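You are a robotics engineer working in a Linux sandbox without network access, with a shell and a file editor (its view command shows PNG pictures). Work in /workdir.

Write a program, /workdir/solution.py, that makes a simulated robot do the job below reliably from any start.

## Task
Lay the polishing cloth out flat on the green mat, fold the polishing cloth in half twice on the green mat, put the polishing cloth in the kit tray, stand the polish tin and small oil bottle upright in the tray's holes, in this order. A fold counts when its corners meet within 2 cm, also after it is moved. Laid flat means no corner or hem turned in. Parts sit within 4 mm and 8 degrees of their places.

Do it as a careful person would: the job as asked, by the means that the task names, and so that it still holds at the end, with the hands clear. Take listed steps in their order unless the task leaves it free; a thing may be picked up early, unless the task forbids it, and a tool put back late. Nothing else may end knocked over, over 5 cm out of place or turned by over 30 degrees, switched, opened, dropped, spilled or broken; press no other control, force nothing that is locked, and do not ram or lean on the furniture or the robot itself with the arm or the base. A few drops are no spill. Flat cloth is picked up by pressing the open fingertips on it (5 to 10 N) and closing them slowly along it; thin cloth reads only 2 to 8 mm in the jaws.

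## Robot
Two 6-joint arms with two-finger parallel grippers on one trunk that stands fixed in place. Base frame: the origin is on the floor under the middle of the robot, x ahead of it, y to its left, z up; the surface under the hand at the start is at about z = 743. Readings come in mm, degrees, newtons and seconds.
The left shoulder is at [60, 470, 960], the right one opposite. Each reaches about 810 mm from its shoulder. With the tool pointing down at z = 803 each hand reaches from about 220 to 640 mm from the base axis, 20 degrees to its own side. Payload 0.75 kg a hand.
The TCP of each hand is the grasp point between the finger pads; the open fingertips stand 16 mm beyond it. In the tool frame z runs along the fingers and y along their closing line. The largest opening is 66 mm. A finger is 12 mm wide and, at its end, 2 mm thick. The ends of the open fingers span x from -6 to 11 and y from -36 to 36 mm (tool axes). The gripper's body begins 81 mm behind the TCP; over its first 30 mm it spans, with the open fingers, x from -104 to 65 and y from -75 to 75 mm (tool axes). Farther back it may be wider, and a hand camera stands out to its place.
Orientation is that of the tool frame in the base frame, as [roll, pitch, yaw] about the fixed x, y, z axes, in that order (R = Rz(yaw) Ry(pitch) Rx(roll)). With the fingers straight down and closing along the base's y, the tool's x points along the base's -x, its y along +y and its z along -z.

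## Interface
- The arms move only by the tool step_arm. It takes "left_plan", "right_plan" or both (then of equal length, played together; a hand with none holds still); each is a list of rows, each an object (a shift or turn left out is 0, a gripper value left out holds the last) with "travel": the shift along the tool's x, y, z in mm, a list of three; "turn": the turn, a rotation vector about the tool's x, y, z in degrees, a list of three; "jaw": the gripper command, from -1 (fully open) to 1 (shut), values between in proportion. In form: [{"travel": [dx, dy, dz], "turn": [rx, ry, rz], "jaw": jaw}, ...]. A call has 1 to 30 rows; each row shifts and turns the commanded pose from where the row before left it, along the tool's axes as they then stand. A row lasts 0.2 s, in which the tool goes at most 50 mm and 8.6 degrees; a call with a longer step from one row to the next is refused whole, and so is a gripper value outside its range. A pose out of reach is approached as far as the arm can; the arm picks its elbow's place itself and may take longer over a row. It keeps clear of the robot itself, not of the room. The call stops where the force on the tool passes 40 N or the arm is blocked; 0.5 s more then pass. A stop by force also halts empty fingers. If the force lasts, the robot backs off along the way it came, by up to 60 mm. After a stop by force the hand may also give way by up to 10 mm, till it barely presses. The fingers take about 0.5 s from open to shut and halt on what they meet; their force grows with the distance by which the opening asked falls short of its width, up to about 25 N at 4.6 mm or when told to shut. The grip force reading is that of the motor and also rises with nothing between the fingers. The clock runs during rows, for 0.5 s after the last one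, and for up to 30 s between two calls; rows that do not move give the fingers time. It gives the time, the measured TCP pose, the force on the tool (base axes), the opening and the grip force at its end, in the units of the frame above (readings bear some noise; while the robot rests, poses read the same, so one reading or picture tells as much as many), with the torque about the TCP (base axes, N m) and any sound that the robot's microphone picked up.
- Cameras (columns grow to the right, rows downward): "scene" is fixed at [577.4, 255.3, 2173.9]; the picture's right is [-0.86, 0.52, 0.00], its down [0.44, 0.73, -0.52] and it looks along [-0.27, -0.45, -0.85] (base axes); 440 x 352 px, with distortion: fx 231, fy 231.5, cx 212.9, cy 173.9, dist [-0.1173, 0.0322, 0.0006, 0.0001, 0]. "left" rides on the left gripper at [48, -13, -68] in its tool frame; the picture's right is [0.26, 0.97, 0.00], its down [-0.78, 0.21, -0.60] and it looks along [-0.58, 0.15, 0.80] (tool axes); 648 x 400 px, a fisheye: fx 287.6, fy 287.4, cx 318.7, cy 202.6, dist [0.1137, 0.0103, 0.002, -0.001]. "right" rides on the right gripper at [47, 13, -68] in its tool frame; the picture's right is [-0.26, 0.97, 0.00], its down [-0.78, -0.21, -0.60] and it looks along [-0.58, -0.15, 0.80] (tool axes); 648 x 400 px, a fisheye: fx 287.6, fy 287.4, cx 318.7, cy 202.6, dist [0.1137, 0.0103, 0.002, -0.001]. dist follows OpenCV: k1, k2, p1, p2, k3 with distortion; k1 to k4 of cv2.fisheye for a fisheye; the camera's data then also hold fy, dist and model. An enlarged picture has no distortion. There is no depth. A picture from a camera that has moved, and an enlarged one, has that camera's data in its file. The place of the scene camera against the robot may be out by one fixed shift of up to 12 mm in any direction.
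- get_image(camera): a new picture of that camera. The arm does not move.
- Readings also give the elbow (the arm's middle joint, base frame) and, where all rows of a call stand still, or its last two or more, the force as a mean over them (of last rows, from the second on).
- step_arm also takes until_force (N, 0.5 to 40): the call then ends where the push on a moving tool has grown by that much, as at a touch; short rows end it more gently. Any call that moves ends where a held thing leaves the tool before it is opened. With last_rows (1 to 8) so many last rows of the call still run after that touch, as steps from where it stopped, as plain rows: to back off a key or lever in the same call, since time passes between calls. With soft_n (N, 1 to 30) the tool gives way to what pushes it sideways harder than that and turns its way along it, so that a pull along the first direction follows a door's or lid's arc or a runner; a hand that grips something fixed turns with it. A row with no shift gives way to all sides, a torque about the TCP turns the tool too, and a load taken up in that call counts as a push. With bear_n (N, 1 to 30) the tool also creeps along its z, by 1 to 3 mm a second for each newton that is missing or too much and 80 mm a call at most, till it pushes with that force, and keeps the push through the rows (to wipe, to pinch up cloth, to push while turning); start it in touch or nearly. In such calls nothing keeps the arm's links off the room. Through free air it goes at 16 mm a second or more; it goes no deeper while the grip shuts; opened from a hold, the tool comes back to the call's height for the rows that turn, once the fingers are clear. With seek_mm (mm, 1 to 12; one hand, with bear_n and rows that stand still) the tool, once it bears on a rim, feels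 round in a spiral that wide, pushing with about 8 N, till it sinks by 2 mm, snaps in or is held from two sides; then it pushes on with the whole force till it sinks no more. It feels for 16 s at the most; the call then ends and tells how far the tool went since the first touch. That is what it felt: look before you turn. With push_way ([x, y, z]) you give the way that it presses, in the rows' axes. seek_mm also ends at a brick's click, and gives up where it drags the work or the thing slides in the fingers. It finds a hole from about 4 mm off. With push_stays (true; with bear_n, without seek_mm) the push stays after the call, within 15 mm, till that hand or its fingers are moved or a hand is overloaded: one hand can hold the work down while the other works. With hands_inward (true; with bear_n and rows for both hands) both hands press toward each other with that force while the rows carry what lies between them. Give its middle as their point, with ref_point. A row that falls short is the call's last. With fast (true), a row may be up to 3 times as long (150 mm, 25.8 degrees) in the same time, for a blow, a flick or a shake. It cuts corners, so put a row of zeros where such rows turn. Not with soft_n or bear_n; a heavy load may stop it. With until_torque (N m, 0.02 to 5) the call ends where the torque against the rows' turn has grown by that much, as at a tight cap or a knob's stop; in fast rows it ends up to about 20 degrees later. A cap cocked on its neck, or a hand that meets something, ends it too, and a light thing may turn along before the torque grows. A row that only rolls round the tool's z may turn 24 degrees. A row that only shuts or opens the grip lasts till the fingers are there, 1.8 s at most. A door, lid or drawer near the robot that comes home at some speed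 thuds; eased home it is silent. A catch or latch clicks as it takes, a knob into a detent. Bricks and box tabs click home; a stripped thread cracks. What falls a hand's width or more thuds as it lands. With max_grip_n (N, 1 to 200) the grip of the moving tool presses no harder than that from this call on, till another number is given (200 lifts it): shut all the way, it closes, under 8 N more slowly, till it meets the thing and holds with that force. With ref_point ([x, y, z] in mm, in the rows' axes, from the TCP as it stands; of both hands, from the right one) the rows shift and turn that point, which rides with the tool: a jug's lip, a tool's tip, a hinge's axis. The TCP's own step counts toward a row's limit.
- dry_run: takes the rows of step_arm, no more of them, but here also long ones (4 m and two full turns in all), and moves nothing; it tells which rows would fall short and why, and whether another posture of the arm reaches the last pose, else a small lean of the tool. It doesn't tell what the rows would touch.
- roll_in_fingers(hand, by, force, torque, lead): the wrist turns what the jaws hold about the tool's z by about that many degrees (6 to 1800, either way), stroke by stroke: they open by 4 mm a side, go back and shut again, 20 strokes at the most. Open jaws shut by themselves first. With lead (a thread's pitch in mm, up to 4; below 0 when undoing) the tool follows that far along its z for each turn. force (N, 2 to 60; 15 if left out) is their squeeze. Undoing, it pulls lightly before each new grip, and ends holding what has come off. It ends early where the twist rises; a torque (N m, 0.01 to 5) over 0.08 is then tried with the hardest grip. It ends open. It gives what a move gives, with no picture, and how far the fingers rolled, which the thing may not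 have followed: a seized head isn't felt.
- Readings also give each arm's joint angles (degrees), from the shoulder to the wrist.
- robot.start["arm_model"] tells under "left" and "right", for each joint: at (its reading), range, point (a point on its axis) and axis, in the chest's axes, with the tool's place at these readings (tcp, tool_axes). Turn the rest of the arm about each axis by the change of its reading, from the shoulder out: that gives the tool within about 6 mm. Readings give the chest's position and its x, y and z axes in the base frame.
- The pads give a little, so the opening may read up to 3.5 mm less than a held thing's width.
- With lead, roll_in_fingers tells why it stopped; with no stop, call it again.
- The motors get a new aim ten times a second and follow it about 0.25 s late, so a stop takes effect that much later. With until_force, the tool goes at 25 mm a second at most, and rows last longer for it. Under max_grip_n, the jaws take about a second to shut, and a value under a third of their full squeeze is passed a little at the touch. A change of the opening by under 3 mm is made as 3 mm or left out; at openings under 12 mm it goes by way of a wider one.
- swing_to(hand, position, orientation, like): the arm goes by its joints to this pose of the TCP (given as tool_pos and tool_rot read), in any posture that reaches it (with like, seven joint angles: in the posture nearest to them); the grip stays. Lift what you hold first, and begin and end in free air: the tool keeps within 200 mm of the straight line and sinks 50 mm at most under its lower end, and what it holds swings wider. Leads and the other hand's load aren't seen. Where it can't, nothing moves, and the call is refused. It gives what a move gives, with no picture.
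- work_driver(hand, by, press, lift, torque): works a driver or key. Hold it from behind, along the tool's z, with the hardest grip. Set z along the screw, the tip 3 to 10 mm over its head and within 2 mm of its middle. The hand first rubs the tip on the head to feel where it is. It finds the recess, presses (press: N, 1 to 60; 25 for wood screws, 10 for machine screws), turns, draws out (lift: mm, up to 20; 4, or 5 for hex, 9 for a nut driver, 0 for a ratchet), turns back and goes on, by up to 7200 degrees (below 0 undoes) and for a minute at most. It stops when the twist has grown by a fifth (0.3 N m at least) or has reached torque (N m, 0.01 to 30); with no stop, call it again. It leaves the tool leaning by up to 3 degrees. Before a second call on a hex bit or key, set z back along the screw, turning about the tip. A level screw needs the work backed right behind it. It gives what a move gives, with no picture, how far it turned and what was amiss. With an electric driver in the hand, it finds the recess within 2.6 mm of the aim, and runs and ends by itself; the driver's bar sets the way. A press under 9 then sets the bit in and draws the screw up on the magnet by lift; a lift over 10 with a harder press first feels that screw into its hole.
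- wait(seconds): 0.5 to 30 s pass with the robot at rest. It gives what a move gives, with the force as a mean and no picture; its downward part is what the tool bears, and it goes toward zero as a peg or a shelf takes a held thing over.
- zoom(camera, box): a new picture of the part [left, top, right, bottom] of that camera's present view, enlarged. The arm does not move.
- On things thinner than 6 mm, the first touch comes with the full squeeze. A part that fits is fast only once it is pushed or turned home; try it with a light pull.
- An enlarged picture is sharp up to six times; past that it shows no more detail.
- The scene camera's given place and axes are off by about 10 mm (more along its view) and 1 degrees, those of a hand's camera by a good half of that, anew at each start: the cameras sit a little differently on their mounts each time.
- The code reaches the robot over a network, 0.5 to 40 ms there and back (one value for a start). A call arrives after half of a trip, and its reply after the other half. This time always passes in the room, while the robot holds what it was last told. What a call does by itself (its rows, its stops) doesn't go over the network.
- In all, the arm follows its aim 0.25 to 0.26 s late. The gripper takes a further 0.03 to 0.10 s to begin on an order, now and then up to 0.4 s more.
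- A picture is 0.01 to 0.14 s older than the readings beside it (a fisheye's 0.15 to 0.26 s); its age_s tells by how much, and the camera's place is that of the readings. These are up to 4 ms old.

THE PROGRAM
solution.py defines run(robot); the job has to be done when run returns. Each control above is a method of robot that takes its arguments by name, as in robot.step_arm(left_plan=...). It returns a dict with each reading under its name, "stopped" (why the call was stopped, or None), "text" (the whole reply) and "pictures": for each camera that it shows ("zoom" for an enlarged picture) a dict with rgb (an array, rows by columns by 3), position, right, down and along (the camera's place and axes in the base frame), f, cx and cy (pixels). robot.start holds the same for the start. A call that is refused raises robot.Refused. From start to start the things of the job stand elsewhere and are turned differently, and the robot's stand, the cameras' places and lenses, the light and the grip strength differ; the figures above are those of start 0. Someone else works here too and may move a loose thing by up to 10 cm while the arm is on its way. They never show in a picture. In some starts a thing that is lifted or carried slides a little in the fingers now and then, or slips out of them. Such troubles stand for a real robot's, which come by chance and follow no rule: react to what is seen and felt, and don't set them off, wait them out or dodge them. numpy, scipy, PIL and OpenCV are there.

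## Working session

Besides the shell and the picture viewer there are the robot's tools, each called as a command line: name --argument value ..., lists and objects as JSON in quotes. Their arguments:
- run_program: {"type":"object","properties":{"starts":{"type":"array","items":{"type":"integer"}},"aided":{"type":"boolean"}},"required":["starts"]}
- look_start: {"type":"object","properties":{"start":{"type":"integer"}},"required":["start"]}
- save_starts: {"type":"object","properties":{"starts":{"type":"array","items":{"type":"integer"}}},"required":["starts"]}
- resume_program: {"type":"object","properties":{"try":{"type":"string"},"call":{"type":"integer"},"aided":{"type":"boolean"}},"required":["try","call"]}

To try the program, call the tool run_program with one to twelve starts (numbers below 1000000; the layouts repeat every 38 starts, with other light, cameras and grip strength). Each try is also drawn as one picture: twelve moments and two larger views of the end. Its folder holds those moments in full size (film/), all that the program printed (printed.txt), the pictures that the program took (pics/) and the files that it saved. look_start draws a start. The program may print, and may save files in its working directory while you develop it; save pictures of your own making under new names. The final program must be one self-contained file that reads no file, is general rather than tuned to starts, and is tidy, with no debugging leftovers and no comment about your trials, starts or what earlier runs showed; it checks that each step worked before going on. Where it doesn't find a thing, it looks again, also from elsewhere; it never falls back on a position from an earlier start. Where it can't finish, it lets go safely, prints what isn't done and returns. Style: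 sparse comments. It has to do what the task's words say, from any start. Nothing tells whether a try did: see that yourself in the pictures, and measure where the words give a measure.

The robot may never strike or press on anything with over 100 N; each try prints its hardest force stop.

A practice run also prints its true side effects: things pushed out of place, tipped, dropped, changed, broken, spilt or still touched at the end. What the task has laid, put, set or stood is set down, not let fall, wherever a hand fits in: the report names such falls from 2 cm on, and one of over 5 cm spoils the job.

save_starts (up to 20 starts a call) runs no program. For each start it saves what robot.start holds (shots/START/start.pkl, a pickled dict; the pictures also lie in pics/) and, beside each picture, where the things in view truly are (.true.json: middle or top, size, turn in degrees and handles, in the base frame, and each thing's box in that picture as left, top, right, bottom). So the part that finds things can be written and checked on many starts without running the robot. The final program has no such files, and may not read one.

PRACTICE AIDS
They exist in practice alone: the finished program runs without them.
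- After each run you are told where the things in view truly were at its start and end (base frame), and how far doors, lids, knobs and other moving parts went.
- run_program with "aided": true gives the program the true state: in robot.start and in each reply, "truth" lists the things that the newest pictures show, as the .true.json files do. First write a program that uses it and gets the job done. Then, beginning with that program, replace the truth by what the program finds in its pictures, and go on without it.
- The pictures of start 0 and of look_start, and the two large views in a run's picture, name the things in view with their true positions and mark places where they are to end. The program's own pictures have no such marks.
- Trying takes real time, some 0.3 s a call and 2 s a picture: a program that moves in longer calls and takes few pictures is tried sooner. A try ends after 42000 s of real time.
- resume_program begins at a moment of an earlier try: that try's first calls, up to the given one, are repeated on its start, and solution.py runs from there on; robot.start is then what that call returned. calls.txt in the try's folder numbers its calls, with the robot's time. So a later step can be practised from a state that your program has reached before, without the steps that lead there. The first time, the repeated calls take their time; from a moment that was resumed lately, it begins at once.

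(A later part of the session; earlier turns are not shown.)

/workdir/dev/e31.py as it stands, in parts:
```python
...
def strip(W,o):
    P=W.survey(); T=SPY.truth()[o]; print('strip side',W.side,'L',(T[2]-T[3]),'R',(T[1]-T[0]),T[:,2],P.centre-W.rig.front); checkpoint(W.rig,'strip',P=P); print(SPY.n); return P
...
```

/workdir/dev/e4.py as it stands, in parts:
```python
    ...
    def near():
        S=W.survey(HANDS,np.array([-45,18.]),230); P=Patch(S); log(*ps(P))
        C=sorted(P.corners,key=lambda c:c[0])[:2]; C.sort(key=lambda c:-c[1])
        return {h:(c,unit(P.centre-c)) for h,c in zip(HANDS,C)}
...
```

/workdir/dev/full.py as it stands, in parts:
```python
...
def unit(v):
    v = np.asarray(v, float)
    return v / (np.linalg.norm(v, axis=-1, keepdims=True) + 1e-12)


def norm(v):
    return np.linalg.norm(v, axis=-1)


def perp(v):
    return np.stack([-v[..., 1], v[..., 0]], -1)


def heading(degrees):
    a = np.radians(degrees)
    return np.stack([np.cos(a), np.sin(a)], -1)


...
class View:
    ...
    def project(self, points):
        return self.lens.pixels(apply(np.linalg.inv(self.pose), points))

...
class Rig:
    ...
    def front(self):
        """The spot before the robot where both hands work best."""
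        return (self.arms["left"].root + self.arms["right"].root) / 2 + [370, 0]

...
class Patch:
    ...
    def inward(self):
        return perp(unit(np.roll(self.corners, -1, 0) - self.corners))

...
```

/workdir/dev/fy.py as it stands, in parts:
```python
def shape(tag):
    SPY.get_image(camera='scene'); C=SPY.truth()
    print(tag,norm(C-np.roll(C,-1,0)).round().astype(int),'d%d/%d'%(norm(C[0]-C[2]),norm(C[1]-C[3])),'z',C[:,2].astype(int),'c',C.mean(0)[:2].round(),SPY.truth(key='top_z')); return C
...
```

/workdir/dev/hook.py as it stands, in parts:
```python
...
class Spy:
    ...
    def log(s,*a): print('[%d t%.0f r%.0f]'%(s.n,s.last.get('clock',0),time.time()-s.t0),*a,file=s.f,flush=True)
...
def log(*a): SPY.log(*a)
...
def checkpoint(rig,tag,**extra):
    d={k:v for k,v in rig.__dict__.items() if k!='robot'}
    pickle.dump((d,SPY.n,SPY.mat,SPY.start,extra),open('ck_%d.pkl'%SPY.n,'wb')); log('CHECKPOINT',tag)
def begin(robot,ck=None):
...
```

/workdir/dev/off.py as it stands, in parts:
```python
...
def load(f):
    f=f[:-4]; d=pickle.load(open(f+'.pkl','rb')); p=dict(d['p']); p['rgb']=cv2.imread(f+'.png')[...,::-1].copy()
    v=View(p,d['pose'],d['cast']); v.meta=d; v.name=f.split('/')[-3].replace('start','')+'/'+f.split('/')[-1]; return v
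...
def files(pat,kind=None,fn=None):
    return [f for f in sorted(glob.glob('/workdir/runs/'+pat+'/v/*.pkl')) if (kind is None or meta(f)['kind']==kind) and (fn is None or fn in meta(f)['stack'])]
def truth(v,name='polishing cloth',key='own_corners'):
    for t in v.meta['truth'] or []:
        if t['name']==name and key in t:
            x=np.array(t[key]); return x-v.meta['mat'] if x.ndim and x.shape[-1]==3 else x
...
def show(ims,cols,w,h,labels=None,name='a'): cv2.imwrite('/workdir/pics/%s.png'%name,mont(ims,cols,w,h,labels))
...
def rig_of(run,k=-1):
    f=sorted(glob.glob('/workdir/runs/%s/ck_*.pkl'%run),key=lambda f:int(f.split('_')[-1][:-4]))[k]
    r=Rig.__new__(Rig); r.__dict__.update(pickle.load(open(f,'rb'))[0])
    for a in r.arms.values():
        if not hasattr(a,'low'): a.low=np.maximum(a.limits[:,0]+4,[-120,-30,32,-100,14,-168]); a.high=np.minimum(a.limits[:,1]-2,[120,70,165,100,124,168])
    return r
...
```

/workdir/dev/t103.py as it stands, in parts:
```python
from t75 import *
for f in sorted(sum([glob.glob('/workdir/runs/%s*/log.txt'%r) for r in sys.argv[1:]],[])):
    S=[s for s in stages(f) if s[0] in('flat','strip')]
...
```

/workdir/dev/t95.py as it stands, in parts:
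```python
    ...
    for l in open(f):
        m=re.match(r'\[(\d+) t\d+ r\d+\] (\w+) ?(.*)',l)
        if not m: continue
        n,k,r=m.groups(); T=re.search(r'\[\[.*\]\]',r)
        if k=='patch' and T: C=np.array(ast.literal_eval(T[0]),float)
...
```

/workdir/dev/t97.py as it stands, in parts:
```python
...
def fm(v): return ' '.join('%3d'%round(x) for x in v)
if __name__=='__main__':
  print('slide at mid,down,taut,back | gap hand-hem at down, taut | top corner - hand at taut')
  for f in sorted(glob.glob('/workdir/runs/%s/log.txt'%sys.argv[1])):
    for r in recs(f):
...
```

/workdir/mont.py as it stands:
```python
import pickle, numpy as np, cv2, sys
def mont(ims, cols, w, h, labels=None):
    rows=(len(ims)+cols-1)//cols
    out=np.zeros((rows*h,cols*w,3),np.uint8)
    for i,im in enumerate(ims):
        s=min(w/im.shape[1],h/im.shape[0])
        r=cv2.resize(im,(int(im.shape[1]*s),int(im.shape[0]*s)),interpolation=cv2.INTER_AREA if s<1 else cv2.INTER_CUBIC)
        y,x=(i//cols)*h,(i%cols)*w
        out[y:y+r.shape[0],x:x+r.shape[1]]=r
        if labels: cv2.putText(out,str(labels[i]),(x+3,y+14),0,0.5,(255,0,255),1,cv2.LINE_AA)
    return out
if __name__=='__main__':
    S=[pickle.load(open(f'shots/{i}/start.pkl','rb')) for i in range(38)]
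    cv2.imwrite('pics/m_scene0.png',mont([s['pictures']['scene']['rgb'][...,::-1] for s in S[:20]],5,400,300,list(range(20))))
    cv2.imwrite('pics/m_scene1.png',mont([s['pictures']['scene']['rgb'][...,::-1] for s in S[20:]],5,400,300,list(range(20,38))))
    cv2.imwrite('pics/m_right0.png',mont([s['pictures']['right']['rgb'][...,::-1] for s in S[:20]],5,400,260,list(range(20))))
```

run_program --starts '[0,1,2,6,7,10,20,21,25,28]' --aided true

```text
start 0: the program ran to its end; ended at 1518 s after 926 calls; force stops 0; side effects: none; picture: runs/109_start0/film.png
truly, at the start (base frame, mm): polishing cloth middle [527.0, -31.0, 758.0], its own corners [[487.0, 74.0, 751.0], [524.0, -35.0, 744.0], [611.0, -105.0, 747.0], [472.0, 26.0, 749.0]], 24% lying open; green mat top [493.0, -19.0, 743.0], turned -90.0 degrees; kit tray top [414.0, -404.0, 745.0], turned -90.0 degrees; polish tin middle [313.0, 280.0, 754.0], turned -92.0 degrees; small oil bottle middle [448.0, 271.0, 777.0], turned 172.0 degrees; kit tray middle [453.0, -404.0, 755.0], turned -90.0 degrees
truly, at the end (base frame, mm): polishing cloth middle [448.0, -46.0, 747.0], its own corners [[310.0, 61.0, 744.0], [305.0, 61.0, 744.0], [623.0, 3.0, 748.0], [622.0, -28.0, 744.0]], 51% lying open; green mat top [493.0, -19.0, 743.0], turned -90.0 degrees; kit tray top [414.0, -404.0, 745.0], turned -90.0 degrees; polish tin middle [313.0, 280.0, 754.0], turned -92.0 degrees; small oil bottle middle [448.0, 271.0, 777.0], turned 172.0 degrees; kit tray middle [453.0, -404.0, 755.0], turned -90.0 degrees; four-slot shelf middle [483.0, 680.0, 746.0], turned -90.0 degrees; teal dowel middle [402.0, -749.0, 783.0], turned -90.0 degrees; teal dowel middle [440.0, -749.0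, 783.0], turned -90.0 degrees
Trying again: the cloth slipped, or an arm was stopped
Trying again: the cloth slipped, or an arm was stopped

start 1: the program ran to its end; ended at 1273 s after 797 calls; force stops 0; side effects: none; picture: runs/109_start1/film.png
truly, at the start (base frame, mm): polishing cloth middle [370.0, 15.0, 760.0], its own corners [[332.0, 120.0, 744.0], [368.0, 17.0, 744.0], [432.0, -127.0, 744.0], [307.0, 67.0, 744.0]], 27% lying open; green mat top [393.0, 81.0, 743.0], turned -90.0 degrees; kit tray top [314.0, -304.0, 745.0], turned -90.0 degrees; polish tin middle [351.0, 391.0, 754.0], turned -119.0 degrees; small oil bottle middle [595.0, 386.0, 777.0], turned -56.0 degrees; four-slot shelf middle [383.0, 780.0, 746.0], turned -90.0 degrees; three-slot shelf middle [473.0, 780.0, 746.0], turned -90.0 degrees; kit tray middle [353.0, -304.0, 755.0], turned -90.0 degrees; sample fob middle [554.0, 766.0, 760.0], turned -90.0 degrees; sample fob middle [554.0, 719.0, 760.0], turned -90.0 degrees; yellow sample disc middle [602.0, 731.0, 773.0], turned -90.0 degrees; red sample disc middle [602.0, 789.0, 773.0], turned -90.0 degrees; sample holder middle [578.0, 790.0, 748.0], turned -90.0 degrees
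truly, at the end (base frame, mm): polishing cloth middle [446.0, 79.0, 759.0], its own corners [[489.0, 88.0, 744.0], [507.0, 85.0, 744.0], [518.0, 72.0, 744.0], [487.0, 31.0, 750.0]], 19% lying open; green mat top [393.0, 81.0, 743.0], turned -90.0 degrees; kit tray top [314.0, -304.0, 745.0], turned -90.0 degrees; polish tin middle [351.0, 391.0, 754.0], turned -119.0 degrees; small oil bottle middle [595.0, 386.0, 777.0], turned -56.0 degrees; kit tray middle [353.0, -304.0, 755.0], turned -90.0 degrees; teal dowel middle [340.0, -649.0, 783.0], turned -90.0 degrees; teal dowel middle [378.0, -649.0, 783.0], turned -90.0 degrees; teal dowel middle [302.0, -649.0, 783.0], turned -90.0 degrees; teal dowel middle [416.0, -649.0, 783.0], turned -90.0 degrees; teal dowel middle [454.0, -649.0, 783.0], turned -90.0 degrees; dowel holder middle [378.0, -649.0, 751.0], turned -90.0 degrees
Trying again: the cloth slipped, or an arm was stopped

start 2: the program ran to its end; ended at 1173 s after 725 calls; force stops 0; side effects: none; picture: runs/109_start2/film.png
truly, at the start (base frame, mm): polishing cloth middle [461.0, 38.0, 761.0], its own corners [[397.0, 115.0, 745.0], [430.0, 17.0, 744.0], [559.0, -60.0, 744.0], [391.0, 71.0, 749.0]], 19% lying open; green mat top [443.0, 31.0, 743.0], turned -90.0 degrees; kit tray top [364.0, -354.0, 745.0], turned -90.0 degrees; polish tin middle [328.0, 341.0, 754.0], turned 94.0 degrees; small oil bottle middle [399.0, 339.0, 777.0], turned 99.0 degrees; kit tray middle [403.0, -354.0, 755.0], turned -90.0 degrees
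truly, at the end (base frame, mm): polishing cloth middle [434.0, -2.0, 750.0], its own corners [[515.0, 91.0, 745.0], [526.0, 80.0, 757.0], [531.0, -71.0, 744.0], [468.0, -51.0, 748.0]], 33% lying open; green mat top [443.0, 31.0, 743.0], turned -90.0 degrees; kit tray top [364.0, -354.0, 745.0], turned -90.0 degrees; polish tin middle [328.0, 341.0, 754.0], turned 94.0 degrees; small oil bottle middle [399.0, 339.0, 777.0], turned 99.0 degrees; kit tray middle [403.0, -354.0, 755.0], turned -90.0 degrees; teal dowel middle [352.0, -699.0, 783.0], turned -90.0 degrees; teal dowel middle [390.0, -699.0, 783.0], turned -90.0 degrees; teal dowel middle [428.0, -699.0, 783.0], turned -90.0 degrees; teal dowel middle [466.0, -699.0, 783.0], turned -90.0 degrees; dowel holder middle [428.0, -699.0, 751.0], turned -90.0 degrees; teal dowel middle [504.0, -699.0, 783.0], turned -90.0 degrees; four-slot shelf middle [433.0, 730.0, 746.0], turned -90.0 degrees

start 6: the program ran to its end; ended at 1069 s after 683 calls; force stops 0; side effects: none; picture: runs/109_start6/film.png
truly, at the start (base frame, mm): polishing cloth middle [494.0, 169.0, 757.0], its own corners [[416.0, 234.0, 744.0], [474.0, 151.0, 744.0], [638.0, 131.0, 747.0], [410.0, 172.0, 744.0]], 25% lying open; green mat top [443.0, 131.0, 743.0], turned -90.0 degrees; kit tray top [364.0, -254.0, 745.0], turned -90.0 degrees; polish tin middle [304.0, 443.0, 754.0], turned -39.0 degrees; small oil bottle middle [390.0, 459.0, 777.0], turned -9.0 degrees; kit tray middle [403.0, -254.0, 755.0], turned -90.0 degrees
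truly, at the end (base frame, mm): polishing cloth middle [425.0, 31.0, 748.0], its own corners [[504.0, -43.0, 754.0], [486.0, -52.0, 745.0], [510.0, -48.0, 747.0], [510.0, -34.0, 749.0]], 27% lying open; green mat top [443.0, 131.0, 743.0], turned -90.0 degrees; kit tray top [364.0, -254.0, 745.0], turned -90.0 degrees; polish tin middle [304.0, 443.0, 754.0], turned -39.0 degrees; small oil bottle middle [390.0, 459.0, 777.0], turned -9.0 degrees; kit tray middle [403.0, -254.0, 755.0], turned -90.0 degrees; teal dowel middle [352.0, -599.0, 783.0], turned -90.0 degrees; teal dowel middle [390.0, -599.0, 783.0], turned -90.0 degrees; teal dowel middle [428.0, -599.0, 783.0], turned -90.0 degrees; teal dowel middle [466.0, -599.0, 783.0], turned -90.0 degrees; dowel holder middle [428.0, -599.0, 751.0], turned -90.0 degrees; teal dowel middle [504.0, -599.0, 783.0], turned -90.0 degrees
Trying again: the cloth slipped, or an arm was stopped

start 7: the program ran to its end; ended at 1220 s after 762 calls; force stops 0; side effects: none; picture: runs/109_start7/film.png
truly, at the start (base frame, mm): polishing cloth middle [419.0, -140.0, 759.0], its own corners [[383.0, -40.0, 744.0], [418.0, -135.0, 744.0], [520.0, -235.0, 744.0], [349.0, -121.0, 744.0]], 27% lying open; green mat top [393.0, -69.0, 743.0], turned -90.0 degrees; kit tray top [314.0, -454.0, 745.0], turned -90.0 degrees; polish tin middle [251.0, 242.0, 754.0], turned 137.0 degrees; small oil bottle middle [504.0, 246.0, 777.0], turned 69.0 degrees; kit tray middle [353.0, -454.0, 755.0], turned -90.0 degrees
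truly, at the end (base frame, mm): polishing cloth middle [410.0, -11.0, 757.0], its own corners [[418.0, -52.0, 744.0], [493.0, -24.0, 744.0], [478.0, -29.0, 744.0], [425.0, -50.0, 744.0]], 24% lying open; green mat top [393.0, -69.0, 743.0], turned -90.0 degrees; kit tray top [314.0, -454.0, 745.0], turned -90.0 degrees; polish tin middle [251.0, 242.0, 754.0], turned 137.0 degrees; small oil bottle middle [504.0, 246.0, 777.0], turned 69.0 degrees; kit tray middle [353.0, -454.0, 755.0], turned -90.0 degrees
Trying again: the fingers did not take the cloth

start 10: the program ran to its end; ended at 1087 s after 664 calls; force stops 0; side effects: none; picture: runs/109_start10/film.png
truly, at the start (base frame, mm): polishing cloth middle [373.0, -40.0, 757.0], its own corners [[345.0, 59.0, 753.0], [378.0, -47.0, 744.0], [452.0, -190.0, 747.0], [308.0, 12.0, 744.0]], 27% lying open; green mat top [393.0, -19.0, 743.0], turned -90.0 degrees; kit tray top [314.0, -404.0, 745.0], turned -90.0 degrees; polish tin middle [247.0, 307.0, 754.0], turned 86.0 degrees; small oil bottle middle [528.0, 299.0, 777.0], turned 171.0 degrees; kit tray middle [353.0, -404.0, 755.0], turned -90.0 degrees
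truly, at the end (base frame, mm): polishing cloth middle [440.0, -30.0, 748.0], its own corners [[539.0, -78.0, 744.0], [535.0, -72.0, 744.0], [530.0, -81.0, 744.0], [537.0, -84.0, 747.0]], 26% lying open; green mat top [393.0, -19.0, 743.0], turned -90.0 degrees; kit tray top [314.0, -404.0, 745.0], turned -90.0 degrees; polish tin middle [247.0, 307.0, 754.0], turned 86.0 degrees; small oil bottle middle [528.0, 299.0, 777.0], turned 171.0 degrees; kit tray middle [353.0, -404.0, 755.0], turned -90.0 degrees; teal dowel middle [340.0, -749.0, 783.0], turned -90.0 degrees; teal dowel middle [378.0, -749.0, 783.0], turned -90.0 degrees; teal dowel middle [302.0, -749.0, 783.0], turned -90.0 degrees; teal dowel middle [416.0, -749.0, 783.0], turned -90.0 degrees; teal dowel middle [454.0, -749.0, 783.0], turned -90.0 degrees
Trying again: the cloth slipped, or an arm was stopped

start 20: the program ran to its end; ended at 1202 s after 765 calls; force stops 0; side effects: none; picture: runs/109_start20/film.png
truly, at the start (base frame, mm): polishing cloth middle [432.0, 46.0, 760.0], its own corners [[352.0, 112.0, 744.0], [425.0, 29.0, 744.0], [572.0, 14.0, 744.0], [357.0, 48.0, 753.0]], 21% lying open; green mat top [443.0, 81.0, 743.0], turned -90.0 degrees; kit tray top [364.0, -304.0, 745.0], turned -90.0 degrees; polish tin middle [618.0, 404.0, 754.0], turned -167.0 degrees; small oil bottle middle [300.0, 378.0, 777.0], turned -22.0 degrees; kit tray middle [403.0, -304.0, 755.0], turned -90.0 degrees
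truly, at the end (base frame, mm): polishing cloth middle [430.0, 42.0, 746.0], its own corners [[506.0, -122.0, 744.0], [507.0, 194.0, 749.0], [507.0, 206.0, 744.0], [482.0, -119.0, 744.0]], 51% lying open; green mat top [443.0, 81.0, 743.0], turned -90.0 degrees; kit tray top [364.0, -306.0, 745.0], turned -90.0 degrees; polish tin middle [618.0, 404.0, 754.0], turned -167.0 degrees; small oil bottle middle [300.0, 378.0, 777.0], turned -22.0 degrees; kit tray middle [403.0, -305.0, 755.0], turned -90.0 degrees; teal dowel middle [352.0, -649.0, 783.0], turned -90.0 degrees; teal dowel middle [390.0, -649.0, 783.0], turned -90.0 degrees; teal dowel middle [428.0, -649.0, 783.0], turned -90.0 degrees; teal dowel middle [466.0, -649.0, 783.0], turned -90.0 degrees; dowel holder middle [428.0, -649.0, 751.0], turned -90.0 degrees; teal dowel middle [504.0, -649.0, 783.0], turned -90.0 degrees
Trying again: the cloth slipped, or an arm was stopped

start 21: the program ran to its end; ended at 1029 s after 644 calls; force stops 0; side effects: none; picture: runs/109_start21/film.png
truly, at the start (base frame, mm): polishing cloth middle [471.0, -24.0, 758.0], its own corners [[387.0, 30.0, 744.0], [482.0, -38.0, 744.0], [614.0, -57.0, 756.0], [391.0, -19.0, 745.0]], 24% lying open; green mat top [443.0, -69.0, 743.0], turned -90.0 degrees; kit tray top [364.0, -454.0, 745.0], turned -90.0 degrees; polish tin middle [392.0, 234.0, 754.0], turned -136.0 degrees; small oil bottle middle [477.0, 231.0, 777.0], turned 65.0 degrees; kit tray middle [403.0, -454.0, 755.0], turned -90.0 degrees
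truly, at the end (base frame, mm): polishing cloth middle [424.0, 1.0, 747.0], its own corners [[508.0, 76.0, 745.0], [494.0, 78.0, 745.0], [503.0, 75.0, 749.0], [505.0, 76.0, 747.0]], 26% lying open; green mat top [443.0, -69.0, 743.0], turned -90.0 degrees; kit tray top [364.0, -454.0, 745.0], turned -90.0 degrees; polish tin middle [392.0, 234.0, 754.0], turned -136.0 degrees; small oil bottle middle [477.0, 231.0, 777.0], turned 65.0 degrees; kit tray middle [403.0, -454.0, 755.0], turned -90.0 degrees; four-slot shelf middle [433.0, 630.0, 746.0], turned -90.0 degrees; three-slot shelf middle [523.0, 630.0, 746.0], turned -90.0 degrees; sample fob middle [604.0, 617.0, 760.0], turned -90.0 degrees
Trying again: the cloth slipped, or an arm was stopped

start 25: the program ran to its end; ended at 1324 s after 815 calls; force stops 0; side effects: none; picture: runs/109_start25/film.png
truly, at the start (base frame, mm): polishing cloth middle [459.0, 85.0, 756.0], its own corners [[372.0, 138.0, 744.0], [453.0, 63.0, 744.0], [587.0, 59.0, 749.0], [372.0, 69.0, 744.0]], 25% lying open; green mat top [493.0, 81.0, 743.0], turned -90.0 degrees; kit tray top [414.0, -304.0, 745.0], turned -90.0 degrees; polish tin middle [329.0, 388.0, 754.0], turned 165.0 degrees; small oil bottle middle [512.0, 371.0, 777.0], turned 117.0 degrees
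truly, at the end (base frame, mm): polishing cloth middle [429.0, 35.0, 749.0], its own corners [[528.0, 98.0, 745.0], [530.0, 90.0, 747.0], [524.0, 82.0, 744.0], [503.0, 89.0, 744.0]], 27% lying open; green mat top [493.0, 81.0, 743.0], turned -90.0 degrees; kit tray top [414.0, -304.0, 745.0], turned -90.0 degrees; polish tin middle [329.0, 388.0, 754.0], turned 165.0 degrees; small oil bottle middle [512.0, 371.0, 777.0], turned 117.0 degrees; kit tray middle [453.0, -304.0, 755.0], turned -90.0 degrees; teal dowel middle [402.0, -649.0, 783.0], turned -90.0 degrees; teal dowel middle [440.0, -649.0, 783.0], turned -90.0 degrees; teal dowel middle [478.0, -649.0, 783.0], turned -90.0 degrees; teal dowel middle [516.0, -649.0, 783.0], turned -90.0 degrees; dowel holder middle [478.0, -649.0, 751.0], turned -90.0 degrees; teal dowel middle [554.0, -649.0, 783.0], turned -90.0 degrees

start 28: the program ran to its end; ended at 963 s after 629 calls; force stops 0; side effects: none; picture: runs/109_start28/film.png
truly, at the start (base frame, mm): polishing cloth middle [496.0, -29.0, 759.0], its own corners [[412.0, 34.0, 744.0], [478.0, -44.0, 744.0], [646.0, -105.0, 744.0], [428.0, -52.0, 744.0]], 27% lying open; green mat top [443.0, -19.0, 743.0], turned -90.0 degrees; kit tray top [364.0, -404.0, 745.0], turned -90.0 degrees; polish tin middle [374.0, 289.0, 754.0], turned -87.0 degrees; small oil bottle middle [513.0, 261.0, 777.0], turned 16.0 degrees
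truly, at the end (base frame, mm): polishing cloth middle [394.0, -58.0, 745.0], its own corners [[529.0, -244.0, 748.0], [573.0, 73.0, 744.0], [255.0, 124.0, 745.0], [270.0, -160.0, 757.0]], 98% lying open; green mat top [443.0, -19.0, 743.0], turned -90.0 degrees; kit tray top [364.0, -404.0, 745.0], turned -90.0 degrees; polish tin middle [374.0, 289.0, 754.0], turned -87.0 degrees; small oil bottle middle [513.0, 261.0, 777.0], turned 16.0 degrees; kit tray middle [403.0, -404.0, 755.0], turned -90.0 degrees; four-slot shelf middle [433.0, 680.0, 746.0], turned -90.0 degrees; sample fob middle [604.0, 620.0, 760.0], turned -90.0 degrees; three-slot shelf middle [523.0, 680.0, 746.0], turned -90.0 degrees; teal dowel middle [352.0, -749.0, 783.0], turned -90.0 degrees; teal dowel middle [390.0, -749.0, 783.0], turned -90.0 degrees; teal dowel middle [428.0, -749.0, 783.0], turned -90.0 degrees
```

```bash
cd /workdir/dev; cat > t106.py <<'P'
# hanging folds: per cycle, skew, gaps, hang offsets, strip offsets, packet stagger
from off import *
import re,ast
def cycles(f):
    out=[]; last=None; c=None
    for l in open(f):
        m=re.match(r'\[(\d+) t\d+ r\d+\] (\w+) ?(.*)',l)
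        if not m: continue
        n,k,r=m.groups(); T=re.search(r'\[\[.*\]\]',r)
        if k=='patch' and T: last=np.array(ast.literal_eval(T[0]),float)
        if k=='CHECKPOINT' and r.strip()=='flat': c=dict(flat=last,n=int(n),hang=[],gaps=[],var='',ns={},open=True); out.append(c); continue
        if c is None: continue
        if k=='variant': c['var']=r
        if k=='CHECKPOINT': c[r.strip()]=last; c['ns'][r.strip()]=int(n)
        if k=='hang': c['hang'].append(np.array(ast.literal_eval(T[0]),float)); c['gaps'].append(ast.literal_eval(re.findall(r'\[[\d., ]+\]',r)[-1]))
    return out
def fm(v): return ' '.join('%3d'%round(x) for x in v)
def order(C0):
    far=np.argsort(C0[:,0])[2:]; near=np.argsort(C0[:,0])[:2]
    return far[np.argsort(-C0[far,1])],near[np.argsort(-C0[near,1])]
if __name__=='__main__':
  R=[]
  for f in sorted(sum([glob.glob('/workdir/runs/%s*/log.txt'%p) for p in sys.argv[1].split(',')],[])):
    run=f.split('/')[-2]; m=1 if rig_of(run).front[1]>0 else -1
    for c in cycles(f):
        C0=c['flat']; A,B=order(C0); s='%s %-8s %4d m%+d k%3.0f '%(c['var'],run.replace('start',''),c['n'],m,norm(C0[A[0]]-C0[B[1]])-norm(C0[A[1]]-C0[B[0]]))
        if len(c['hang'])>1: H=c['hang'][0]; s+='g%.1f %.1f h'%tuple(c['gaps'][0])+fm(H[B,2]-H[A,2])
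        if 'strip' in c:
            C=c['strip']; u=unit((C[B[0]]-C[B[1]])[:2]); d=C[A]-C[B]; s+=' |x'+fm(-d[:,:2]@perp(u))+' y'+fm(d[:,:2]@u)+' z'+fm(d[:,2])+' S%3.0f'%norm(d).max()
        if 'packet' in c:
            C=c['packet']; b=c['var'][:1]=='B'; i=int((m>0)!=b); L=[A[i],B[i],B[1-i],A[1-i]]; D=C[L]; t=0 if b else 20*m; E=D[:,:2]-D[:,:2].mean(0)
            s+=' |g%.1f %.1f '%tuple(c['gaps'][-1])+fm(E@heading(t))+' :'+fm(E@heading(t+90)*(m if b else -m))+' :'+fm(D[:,2])+' M%3.0f'%norm(D[:,None]-D).max()
            if 'packed' in c: D=c['packed'][L]; s+=' |'+fm(D[:,1]-D[:,1].mean())+' T%3.0f'%norm(D[:,None]-D).max()
        R.append(s)
  print('\n'.join(sorted(R)))
P
python3 t106.py 109; grep -h -E "FAILURE|Traceback" ../runs/109*/log.txt
```

```text
A 109_0     460 m+1 k  8 g2.2 2.2 h  0  -8 |x  0  -4 y  2   8 z  7  15 S 17 |g5.5 5.5 -17   6   5   6 : -8   3   2   3 :  1   1   3  14 M 29
A 109_1     367 m-1 k  6 g2.2 1.9 h -9  -4 |x -7  -5 y  7   6 z  9  21 S 22
A 109_10    179 m+1 k-13 g1.9 1.9 h -2   1 |x -3   3 y -3  -2 z  9   2 S 10 |g5.1 4.6  -9  -6  22  -6 :  3   1  -9   6 :  1   3   1  13 M 34
A 109_10    599 m+1 k  1 g1.9 1.9 h  0   1 |x  2   1 y -2   0 z  1   8 S  8 |g5.0 5.2  -6   2   4   0 :  0  -6   1   6 :  1   1   1   4 M 13
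A 109_2     186 m-1 k  3 g2.2 2.2 h  3  -2 |x  2   2 y  3   3 z  8   1 S  9 |g5.0 5.0 -15   2   8   5 :  4  -7   0   4 :  1   5   7   8 M 24
A 109_2     657 m-1 k  7 g2.2 2.2 h  2  -4 |x  3  -3 y  0   5 z  3  11 S 12 |g3.5 5.5 -22 -18  48  -8 : 76 -74 -71  69 :  2   5   1  14 M163
A 109_20    132 m-1 k  4 g2.0 2.0 h  1  -2 |x  2  -1 y  0   4 z  3   9 S 10 |g5.5 5.5 -15  -7  16   6 :  9   4  -7  -6 :  1   7   1  10 M 35
A 109_20    739 m-1 k -5 g2.0 2.3 h  5   3 |x  1  24 y-12  -1 z  5   0 S 24
A 109_21    387 m+1 k -1 g2.2 2.2 h  1   2 |x  3   0 y -3  -5 z  1   1 S  5 |g5.0 5.3  -9  -2   6   5 :  5  -2  -2  -1 :  1   1   2   5 M 16
A 109_25    744 m-1 k -9 g2.2 1.9 h -4   2 |x  0   6 y -1   2 z  1  -1 S  6 |g5.2 4.4 -17   5   8   4 : -7  -6   3  10 :  1   1   4   2 M 27
A 109_6     295 m-1 k -6 g2.3 2.0 h 10  -1 |x 10   1 y -9  -8 z  7   1 S 15 |g5.6 4.3 -26   7   9  10 : 10   0  -8  -2 :  1   1   5   5 M 39
A 109_7     353 m+1 k  3 g2.3 1.9 h  7  -1 |x  3  -1 y  4   2 z  6   3 S  8 |g4.6 5.3  -8   2   2   3 :  0   0  -3   3 :  1   2   5  13 M 16
A 109_7     697 m+1 k -2 g1.9 1.9 h -7  -3 |x -3   0 y -1  -3 z  2   4 S  5 |g3.8 4.6 -38 -31  26  42 :  0   1  -1   0 :  1   1   1   1 M 80
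B 109_0     895 m+1 k -6 g2.4 2.0 h -3  24 |x -1  30 y  5   8 z  0   4 S 31
B 109_1     272 m-1 k  3 g1.8 1.8 h  6   0 |x  3   1 y -8   4 z 17   7 S 19
B 109_1     726 m-1 k -1 g1.9 2.2 h -4  -1 |x  2   7 y -4  -1 z  0   0 S  7 |g5.4 5.9 -11   7  18 -13 :-19 -16  -3  38 :  1   1   1   7 M 58
B 109_10    459 m+1 k -4 g2.1 2.1 h -3   0 |x -2  18 y -9  -9 z  9  11 S 23
B 109_2     466 m-1 k-11 g1.7 2.2 h  1   8 |x 15  18 y-33 -25 z -2   0 S 37
B 109_20    511 m-1 k -6 g2.0 2.3 h  0  -1 |x -1   1 y -6  -1 z  2   7 S  7 |g5.5 5.5 -18  -1  19  -1 :  9   7 -16  -1 : 13  17   3  13 M 46
B 109_21    178 m+1 k -5 g2.3 2.2 h -3   0 |x  1   2 y -3  -4 z  2   2 S  5 |g5.4 5.4 -12  11  -2   3 :  1  -7   3   2 :  1   1   3   6 M 24
B 109_21    578 m+1 k -5 g2.0 2.0 h  3  -1 |x  4  -1 y -8  -1 z  0   2 S  9 |g5.5 4.7  -8   6   2   0 :  2   0   0  -1 :  2   2   4   6 M 14
B 109_25    273 m-1 k -5 g2.2 2.2 h -1   3 |x  1   5 y -1  -3 z  8   5 S  8 |g5.5 5.2  -7  -1   9  -1 :  4  -2  -5   2 :  1   5   5  14 M 19
B 109_28    190 m+1 k -0 g2.4 1.6 h  2  -5 |x  2  -3 y -1   3 z  3  13 S 13 |g5.2 5.2  -5   4   3  -3 :  2  -2   1  -2 :  1   5   6  18 M 18
B 109_6     618 m-1 k  5 g2.0 2.0 h  0  -5 |x  0   2 y  9   9 z  1   5 S 10 |g4.0 5.0 -16   8   8   2 :  8   4 -10  -1 :  2   4   6  11 M 30
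B 109_7     137 m+1 k -2 g2.3 1.9 h  2  -3 |x  1  -2 y -1   2 z  1   2 S  3 |g5.3 4.9 -15   7  10  -2 :  4 -10   0   6 :  1   1   1   5 M 26
B 109_7     536 m+1 k  7 g2.3 2.3 h  5   2 |x -1  -3 y  3   9 z  7  17 S 19
[628 t959 r1995] FAILURE the polishing cloth could not be laid flat
```

```bash
cd /workdir/dev; cat > t107.py <<'P'
from t106 import *
R=[]
for f in sorted(sum([glob.glob('/workdir/runs/%s*/log.txt'%p) for p in sys.argv[1].split(',')],[])):
    run=f.split('/')[-2]; m=1 if rig_of(run).front[1]>0 else -1
    for c in cycles(f):
        if 'packet' not in c: continue
        A,B=order(c['flat']); b=c['var'][:1]=='B'; i=int((m>0)!=b); L=[A[i],B[i],B[1-i],A[1-i]]; D=c['packet'][L]; t=0 if b else 20*m; E=D[:,:2]-D[:,:2].mean(0)
        H=c['hang'][-1][L]; r=np.hypot(H[:,0],H[:,2])
        R.append('%s %-7s %4d hang x'%(c['var'],run.replace('start',''),c['ns']['strip'])+fm(H[:,0])+' y'+fm(abs(H[:,1]))+' r'+fm(r-145)+' -> '+fm(E@heading(t))+'  M%.0f'%norm(D[:,None]-D).max())
print('\n'.join(sorted(R)))
P
python3 t107.py 109; cat t82.py; grep -h -n "TWO_LAYERS\|gap" e2[0-9].py | cut -c1-200 | head -20
```

```text
A 109_0    485 hang x-18  -6   5  31 y 71  80  78  80 r-16  -8 -10 -10 -> -17   6   5   6  M29
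A 109_10   204 hang x -2   2  10  13 y 84  81  70  88 r -5  -7  20 -13 ->  -9  -6  22  -6  M34
A 109_10   624 hang x-10   2   5   8 y 71  66  70  76 r -6  -5  -2 -14 ->  -6   2   4   0  M13
A 109_2    211 hang x -8  10  14  13 y 76  65  74  81 r-14 -10  -4 -16 -> -15   2   8   5  M24
A 109_2    682 hang x -2 -36  -5  20 y 77  66  58  75 r-17  34  36 -14 -> -22 -18  48  -8  M163
A 109_20   157 hang x  1  23  18  35 y 92  82  74  74 r-19 -13   4 -11 -> -15  -7  16   6  M35
A 109_21   416 hang x-11  -4   0  15 y 77  74  77  85 r -6  -5   2 -11 ->  -9  -2   6   5  M16
A 109_25   773 hang x 10  16  27  32 y 63  68  76  87 r-17  -6  -8 -15 -> -17   5   8   4  M27
A 109_6    320 hang x-19   0   8  27 y 78  71  58  66 r-13   4  -2  -2 -> -26   7   9  10  M39
A 109_7    378 hang x -2   6   7  31 y 73  77  69  84 r -7  -3  -7  -7 ->  -8   2   2   3  M16
A 109_7    722 hang x-171 -165 -107 -91 y  4   4   4   4 r106 102  69  61 -> -38 -31  26  42  M80
B 109_1    756 hang x  3  12  14   2 y 69  22  25  63 r 10  30  33   5 -> -11   7  18 -13  M58
B 109_20   541 hang x-19  12   6  13 y 76  72  62  73 r -2   1  21  -4 -> -18  -1  19  -1  M46
B 109_21   208 hang x-17   5  16  21 y 79  73  83  84 r -4  12  -9  -6 -> -12  11  -2   3  M24
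B 109_21   608 hang x  3   9   9  13 y 71  71  72  73 r -3   6   0  -4 ->  -8   6   2   0  M14
B 109_25   303 hang x -7  -1   1  11 y 77  70  67  75 r  3   3   7  -7 ->  -7  -1   9  -1  M19
B 109_28   219 hang x-12   3  10  39 y 79  74  78  72 r -1   1   0  -6 ->  -5   4   3  -3  M18
B 109_6    648 hang x -8   9   7  18 y 78  75  58  68 r-13   2  -1  -1 -> -16   8   8   2  M30
B 109_7    163 hang x 10  12  15  16 y 72  59  67  73 r  0  14  15  -3 -> -15   7  10  -2  M26
# montage of the last looks of a run, with true corners
from off import *
F=files(sys.argv[1]); F=eval('F[%s]'%sys.argv[2]); ims=[]; lab=[]
for f in F:
    v=load(f); im=v.rgb[...,::-1].copy(); T=truth(v)
    if T is not None:
        for u in v.project(T): cv2.circle(im,(int(u[0]),int(u[1])),4,(255,0,255),1)
    ims.append(im); lab.append(v.name)
c=int(sys.argv[3]); w=int(sys.argv[4]) if len(sys.argv)>4 else 400
show(ims,c,w,w*400//648,lab)
1:CK='073_start20/ck_148.pkl'; V=dict(gap=62,depth=17,hold=0,press=10,pitch=0,speed=120,lift=45)
7:    D=C[ORDER]-at(C.mean(0),0); print(tag,(D[:,:2]@u).round(),(D[:,:2]@perp(u)).round(),D[:,2],'%.0f'%norm(D[:,None]-D).max(),a.gap)
15:        if not len(poses) or not self.pinch({hand: poses[np.argmin(costs)]}, {hand: edge}, {hand: inward[None]}, V['gap'],V['hold'],V['press']):
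29:            L=norm(edge - patch.centre)-V['depth']-V['gap']/2+4
8:    for gap,press,d in ((20,2,50),(26,2,52),(32,2,55),(24,7,50),(38,2,58),(30,7,55)):
11:        rig.swing({h:shifted(T,65*UP)},{h:gap}); rig.look(h); rig.move({h:shifted(T,22*UP)},70,close=True); rig.trim([h]); T=shifted(T,5*UP); rig.move({h:T},30,close=True)
12:        W.scoop({h:T},{h:far[None]},gap,0,press); g=rig.arms[h].gap; A=rig.arms[h].target
13:        rig.move({h:shifted(A,at(12*far,35))},60,close=True); rig.look(h); log('TEST',gap,press,d,'gap',g,rig.arms[h].gap,SPY.truth().round().tolist())
```

```bash
cd /workdir/dev; cat off.py | cut -c1-220; cat > t108.py <<'P'
from t106 import *
ims=[];lab=[]
for a in sys.argv[1:]:
    run,n=a.split(':'); run=run.replace('_','_start'); c=[c for c in cycles('/workdir/runs/%s/log.txt'%run) if c['ns'].get('strip')==int(n)][0]; N=c['ns']['packet']
    V=[load(f) for f in files(run) if N-22<int(f.split('/')[-1][:4])<=N]; V=[v for v in V if v.rgb.shape[:2]!=(400,648)][-4:]
    for v in V:
        im=v.rgb[...,::-1].copy()
        for u in v.project(truth(v)): cv2.circle(im,(int(u[0]),int(u[1])),4,(255,0,255),1)
        ims.append(im); lab.append(v.name)
show(ims,4,400,300,lab)
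P
python3 t108.py 109_25:773 109_2:211 109_10:624 109_7:378
```

```text
import sys,glob,pickle,os,time
sys.path.insert(0,'/workdir'); sys.path.insert(0,'/workdir/dev')
from full import *
from mont import mont
np.set_printoptions(precision=2,suppress=True,linewidth=190)
def load(f):
    f=f[:-4]; d=pickle.load(open(f+'.pkl','rb')); p=dict(d['p']); p['rgb']=cv2.imread(f+'.png')[...,::-1].copy()
    v=View(p,d['pose'],d['cast']); v.meta=d; v.name=f.split('/')[-3].replace('start','')+'/'+f.split('/')[-1]; return v
def meta(f): return pickle.load(open(f[:-4]+'.pkl','rb'))
def files(pat,kind=None,fn=None):
    return [f for f in sorted(glob.glob('/workdir/runs/'+pat+'/v/*.pkl')) if (kind is None or meta(f)['kind']==kind) and (fn is None or fn in meta(f)['stack'])]
def truth(v,name='polishing cloth',key='own_corners'):
    for t in v.meta['truth'] or []:
        if t['name']==name and key in t:
            x=np.array(t[key]); return x-v.meta['mat'] if x.ndim and x.shape[-1]==3 else x
def line(im,v,a,b,col,n=60):
    for u in v.project(np.linspace(a,b,n)): cv2.circle(im,(int(u[0]),int(u[1])),1,col,-1)
def show(ims,cols,w,h,labels=None,name='a'): cv2.imwrite('/workdir/pics/%s.png'%name,mont(ims,cols,w,h,labels))
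def sends(run):
    f=open('/workdir/runs/%s/send.pkl'%run,'rb'); o=[]
    while 1:
        try: o.append(pickle.load(f))
        except EOFError: return o
import types,full
_m=types.ModuleType('devmod'); sys.modules['devmod']=_m; _m.__dict__.update(full.__dict__)
def rig_of(run,k=-1):
    f=sorted(glob.glob('/workdir/runs/%s/ck_*.pkl'%run),key=lambda f:int(f.split('_')[-1][:-4]))[k]
    r=Rig.__new__(Rig); r.__dict__.update(pickle.load(open(f,'rb'))[0])
    for a in r.arms.values():
        if not hasattr(a,'low'): a.low=np.maximum(a.limits[:,0]+4,[-120,-30,32,-100,14,-168]); a.high=np.minimum(a.limits[:,1]-2,[120,70,165,100,124,168])
    return r
def yt(T): return int(bearing(-T[:2,0])),int(np.degrees(np.arccos(-T[2,2])))
import json
def ideal(s):
    st=pickle.load(open('/workdir/shots/%d/start.pkl'%s,'rb')); rig=Rig(types.SimpleNamespace(start=st)); T={}
    for f in glob.glob('/workdir/shots/%d/pics/*.true.json'%s):
        for t in json.load(open(f))['things']: T.setdefault(t['name'],{}).update(t)
    if 'green mat' not in T: return None
    mat=np.array(T['green mat']['top']); rig.mat=mat
    for a in rig.arms.values(): a.base=frame(-mat); a.goal=a.solve(a.home)
    for n in('polish tin','small oil bottle'):
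        if n in T: t=T[n]; rig.things[n]=((np.array(t['centre'])-mat)[:2],np.array(t['size'][:2])/2,t['foot_top_z'][1]-743)
    rig.things['tray']=(np.array([-40,-385.]),np.array([155,116.]),27); return rig
```

View /workdir/pics/a.png

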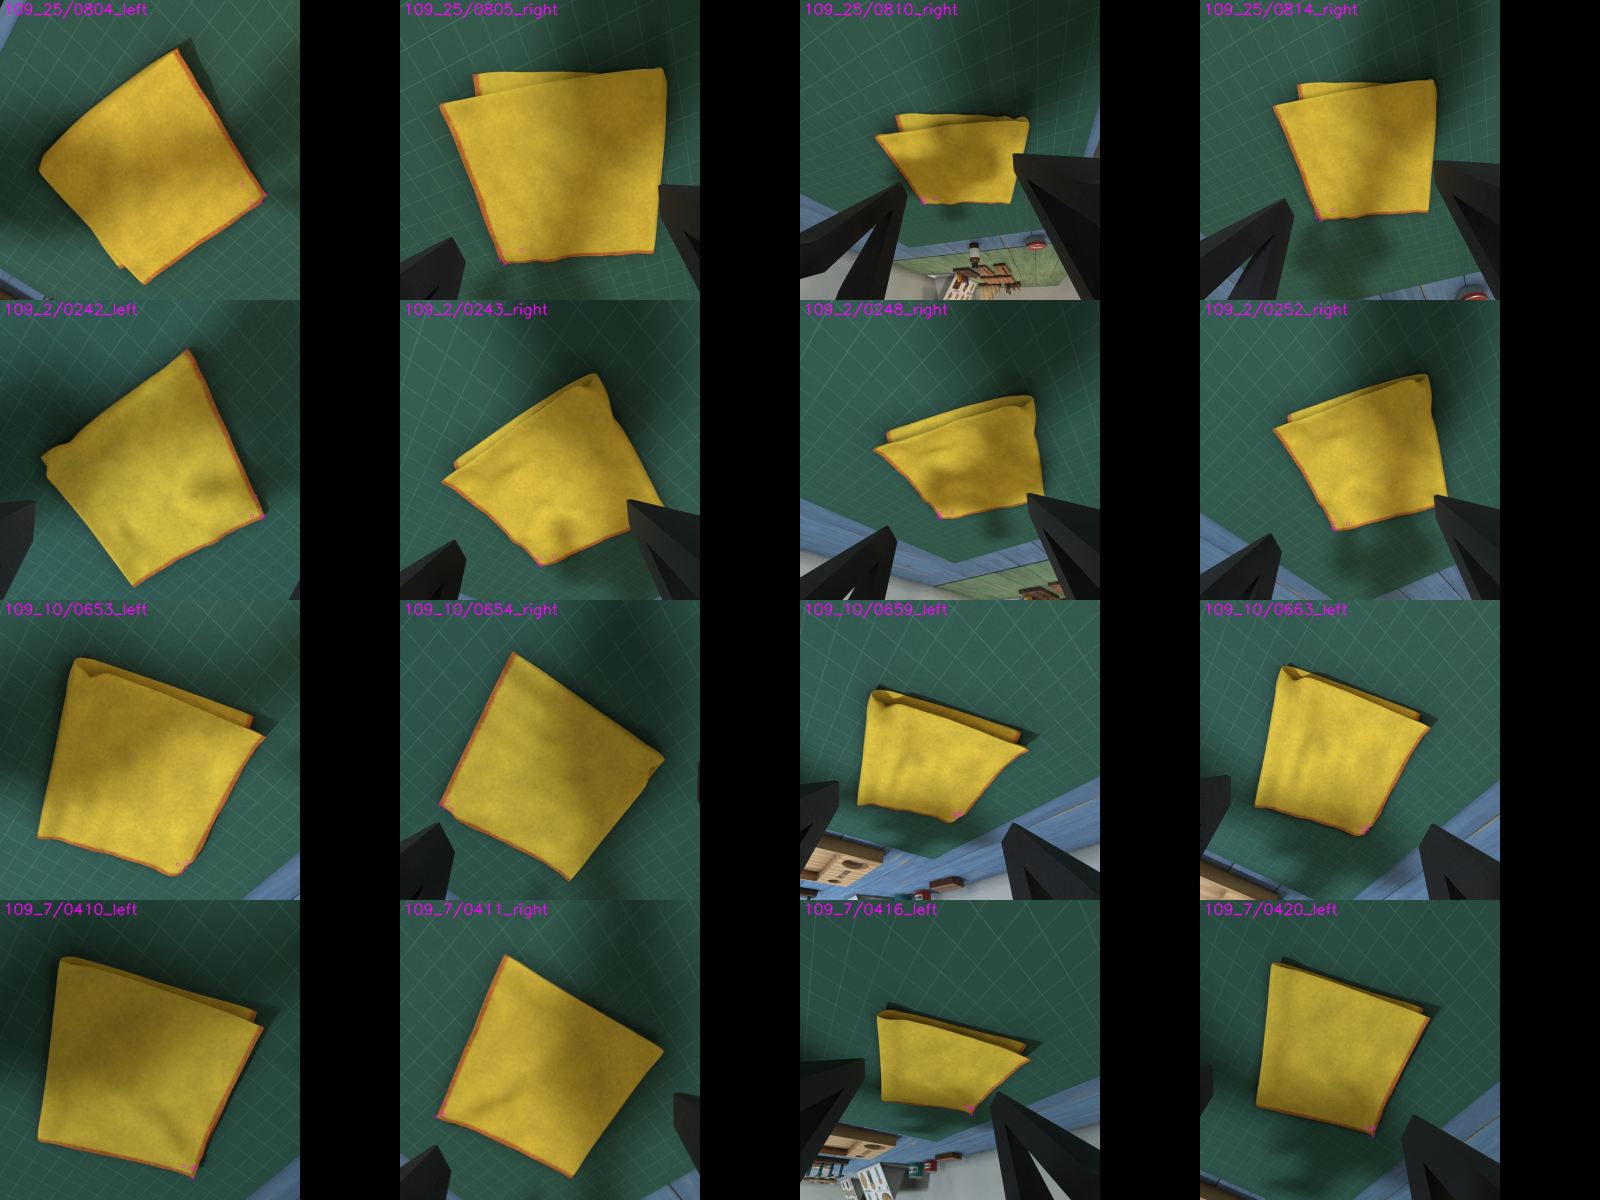

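```bash
cd /workdir/dev; cat > t109.py <<'P'
from t106 import *
R=[]
for f in sorted(sum([glob.glob('/workdir/runs/%s*/log.txt'%p) for p in sys.argv[1].split(',')],[])):
    run=f.split('/')[-2]; m=1 if rig_of(run).front[1]>0 else -1
    for c in cycles(f):
        if 'packet' not in c: continue
        A,B=order(c['flat']); b=c['var'][:1]=='B'; i=int((m>0)!=b); L=[A[i],B[i],B[1-i],A[1-i]]; D=c['packet'][L]; t=0 if b else 20*m
        if norm(D[:,None]-D).max()>50: continue
        P=pickle.load(open('/workdir/runs/%s/ck_%d.pkl'%(run,c['ns']['packet']),'rb'))[4]['P']
        s=np.argmax(P.inward@heading(t)); u=P.inward[s]; lat=(P.ring-D[:,:2].mean(0))@perp(u); lat*=np.sign(lat.mean())
        apex=[(P.ring[(lat>a)&(lat<a+25)]@u).min() for a in (8,60,120)]; end=[(P.ring[(lat>a)&(lat<a+25)]@u).max() for a in (8,60,120)]
        l=D[:,:2]@u-apex[0]; F=c['flat']; face=np.sign(np.cross(F[1]-F[0],F[3]-F[0])[2])
        R.append('%3d %s %-7s %4d m%+d own%d face%+d len'%(l[3]-l[0],c['var'],run.replace('start',''),c['ns']['strip'],m,L[0],face)+fm(l)+' outer %.0f inner %.0f'%(l[0]+l[3],l[1]+l[2])+' widths'+fm(np.subtract(end,apex))+'  M%.0f'%norm(D[:,None]-D).max())
print('\n'.join(sorted(R)))
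P
python3 t109.py 109
```

```text
  1 B 109_28   219 m+1 own0 face-1 len156 165 164 158 outer 314 inner 329 widths167 167 168  M18
  3 A 109_10   204 m+1 own2 face+1 len154 157 184 158 outer 312 inner 341 widths184 180 174  M34
  5 A 109_10   624 m+1 own2 face+1 len151 159 161 157 outer 308 inner 319 widths167 165 168  M13
  5 B 109_25   303 m-1 own2 face+1 len155 160 170 161 outer 315 inner 331 widths173 170 173  M19
  9 B 109_21   608 m+1 own1 face-1 len151 165 162 160 outer 310 inner 326 widths167 168 169  M14
 10 A 109_7    378 m+1 own1 face-1 len153 163 163 164 outer 317 inner 327 widths170 168 171  M16
 12 B 109_7    163 m+1 own0 face-1 len150 172 175 163 outer 313 inner 348 widths177 175 176  M26
 13 A 109_21   416 m+1 own2 face-1 len151 157 165 164 outer 315 inner 322 widths169 167 168  M16
 14 B 109_21   208 m+1 own1 face-1 len149 172 159 164 outer 313 inner 331 widths172 168 169  M24
 17 B 109_20   541 m-1 own0 face+1 len145 162 183 162 outer 308 inner 345 widths184 174 165  M46
 17 B 109_6    648 m-1 own1 face-1 len146 170 170 164 outer 311 inner 341 widths175 174 171  M30
 20 A 109_2    211 m-1 own2 face+1 len147 163 169 167 outer 314 inner 332 widths171 171 173  M24
 20 A 109_20   157 m-1 own0 face-1 len144 152 174 164 outer 308 inner 326 widths175 166 167  M35
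 21 A 109_25   773 m-1 own3 face-1 len140 162 166 162 outer 302 inner 328 widths170 174 179  M27
 23 A 109_0    485 m+1 own1 face+1 len139 162 161 163 outer 302 inner 323 widths170 167 170  M29
 33 A 109_6    320 m-1 own3 face+1 len131 163 164 165 outer 297 inner 327 widths169 165 167  M39
```

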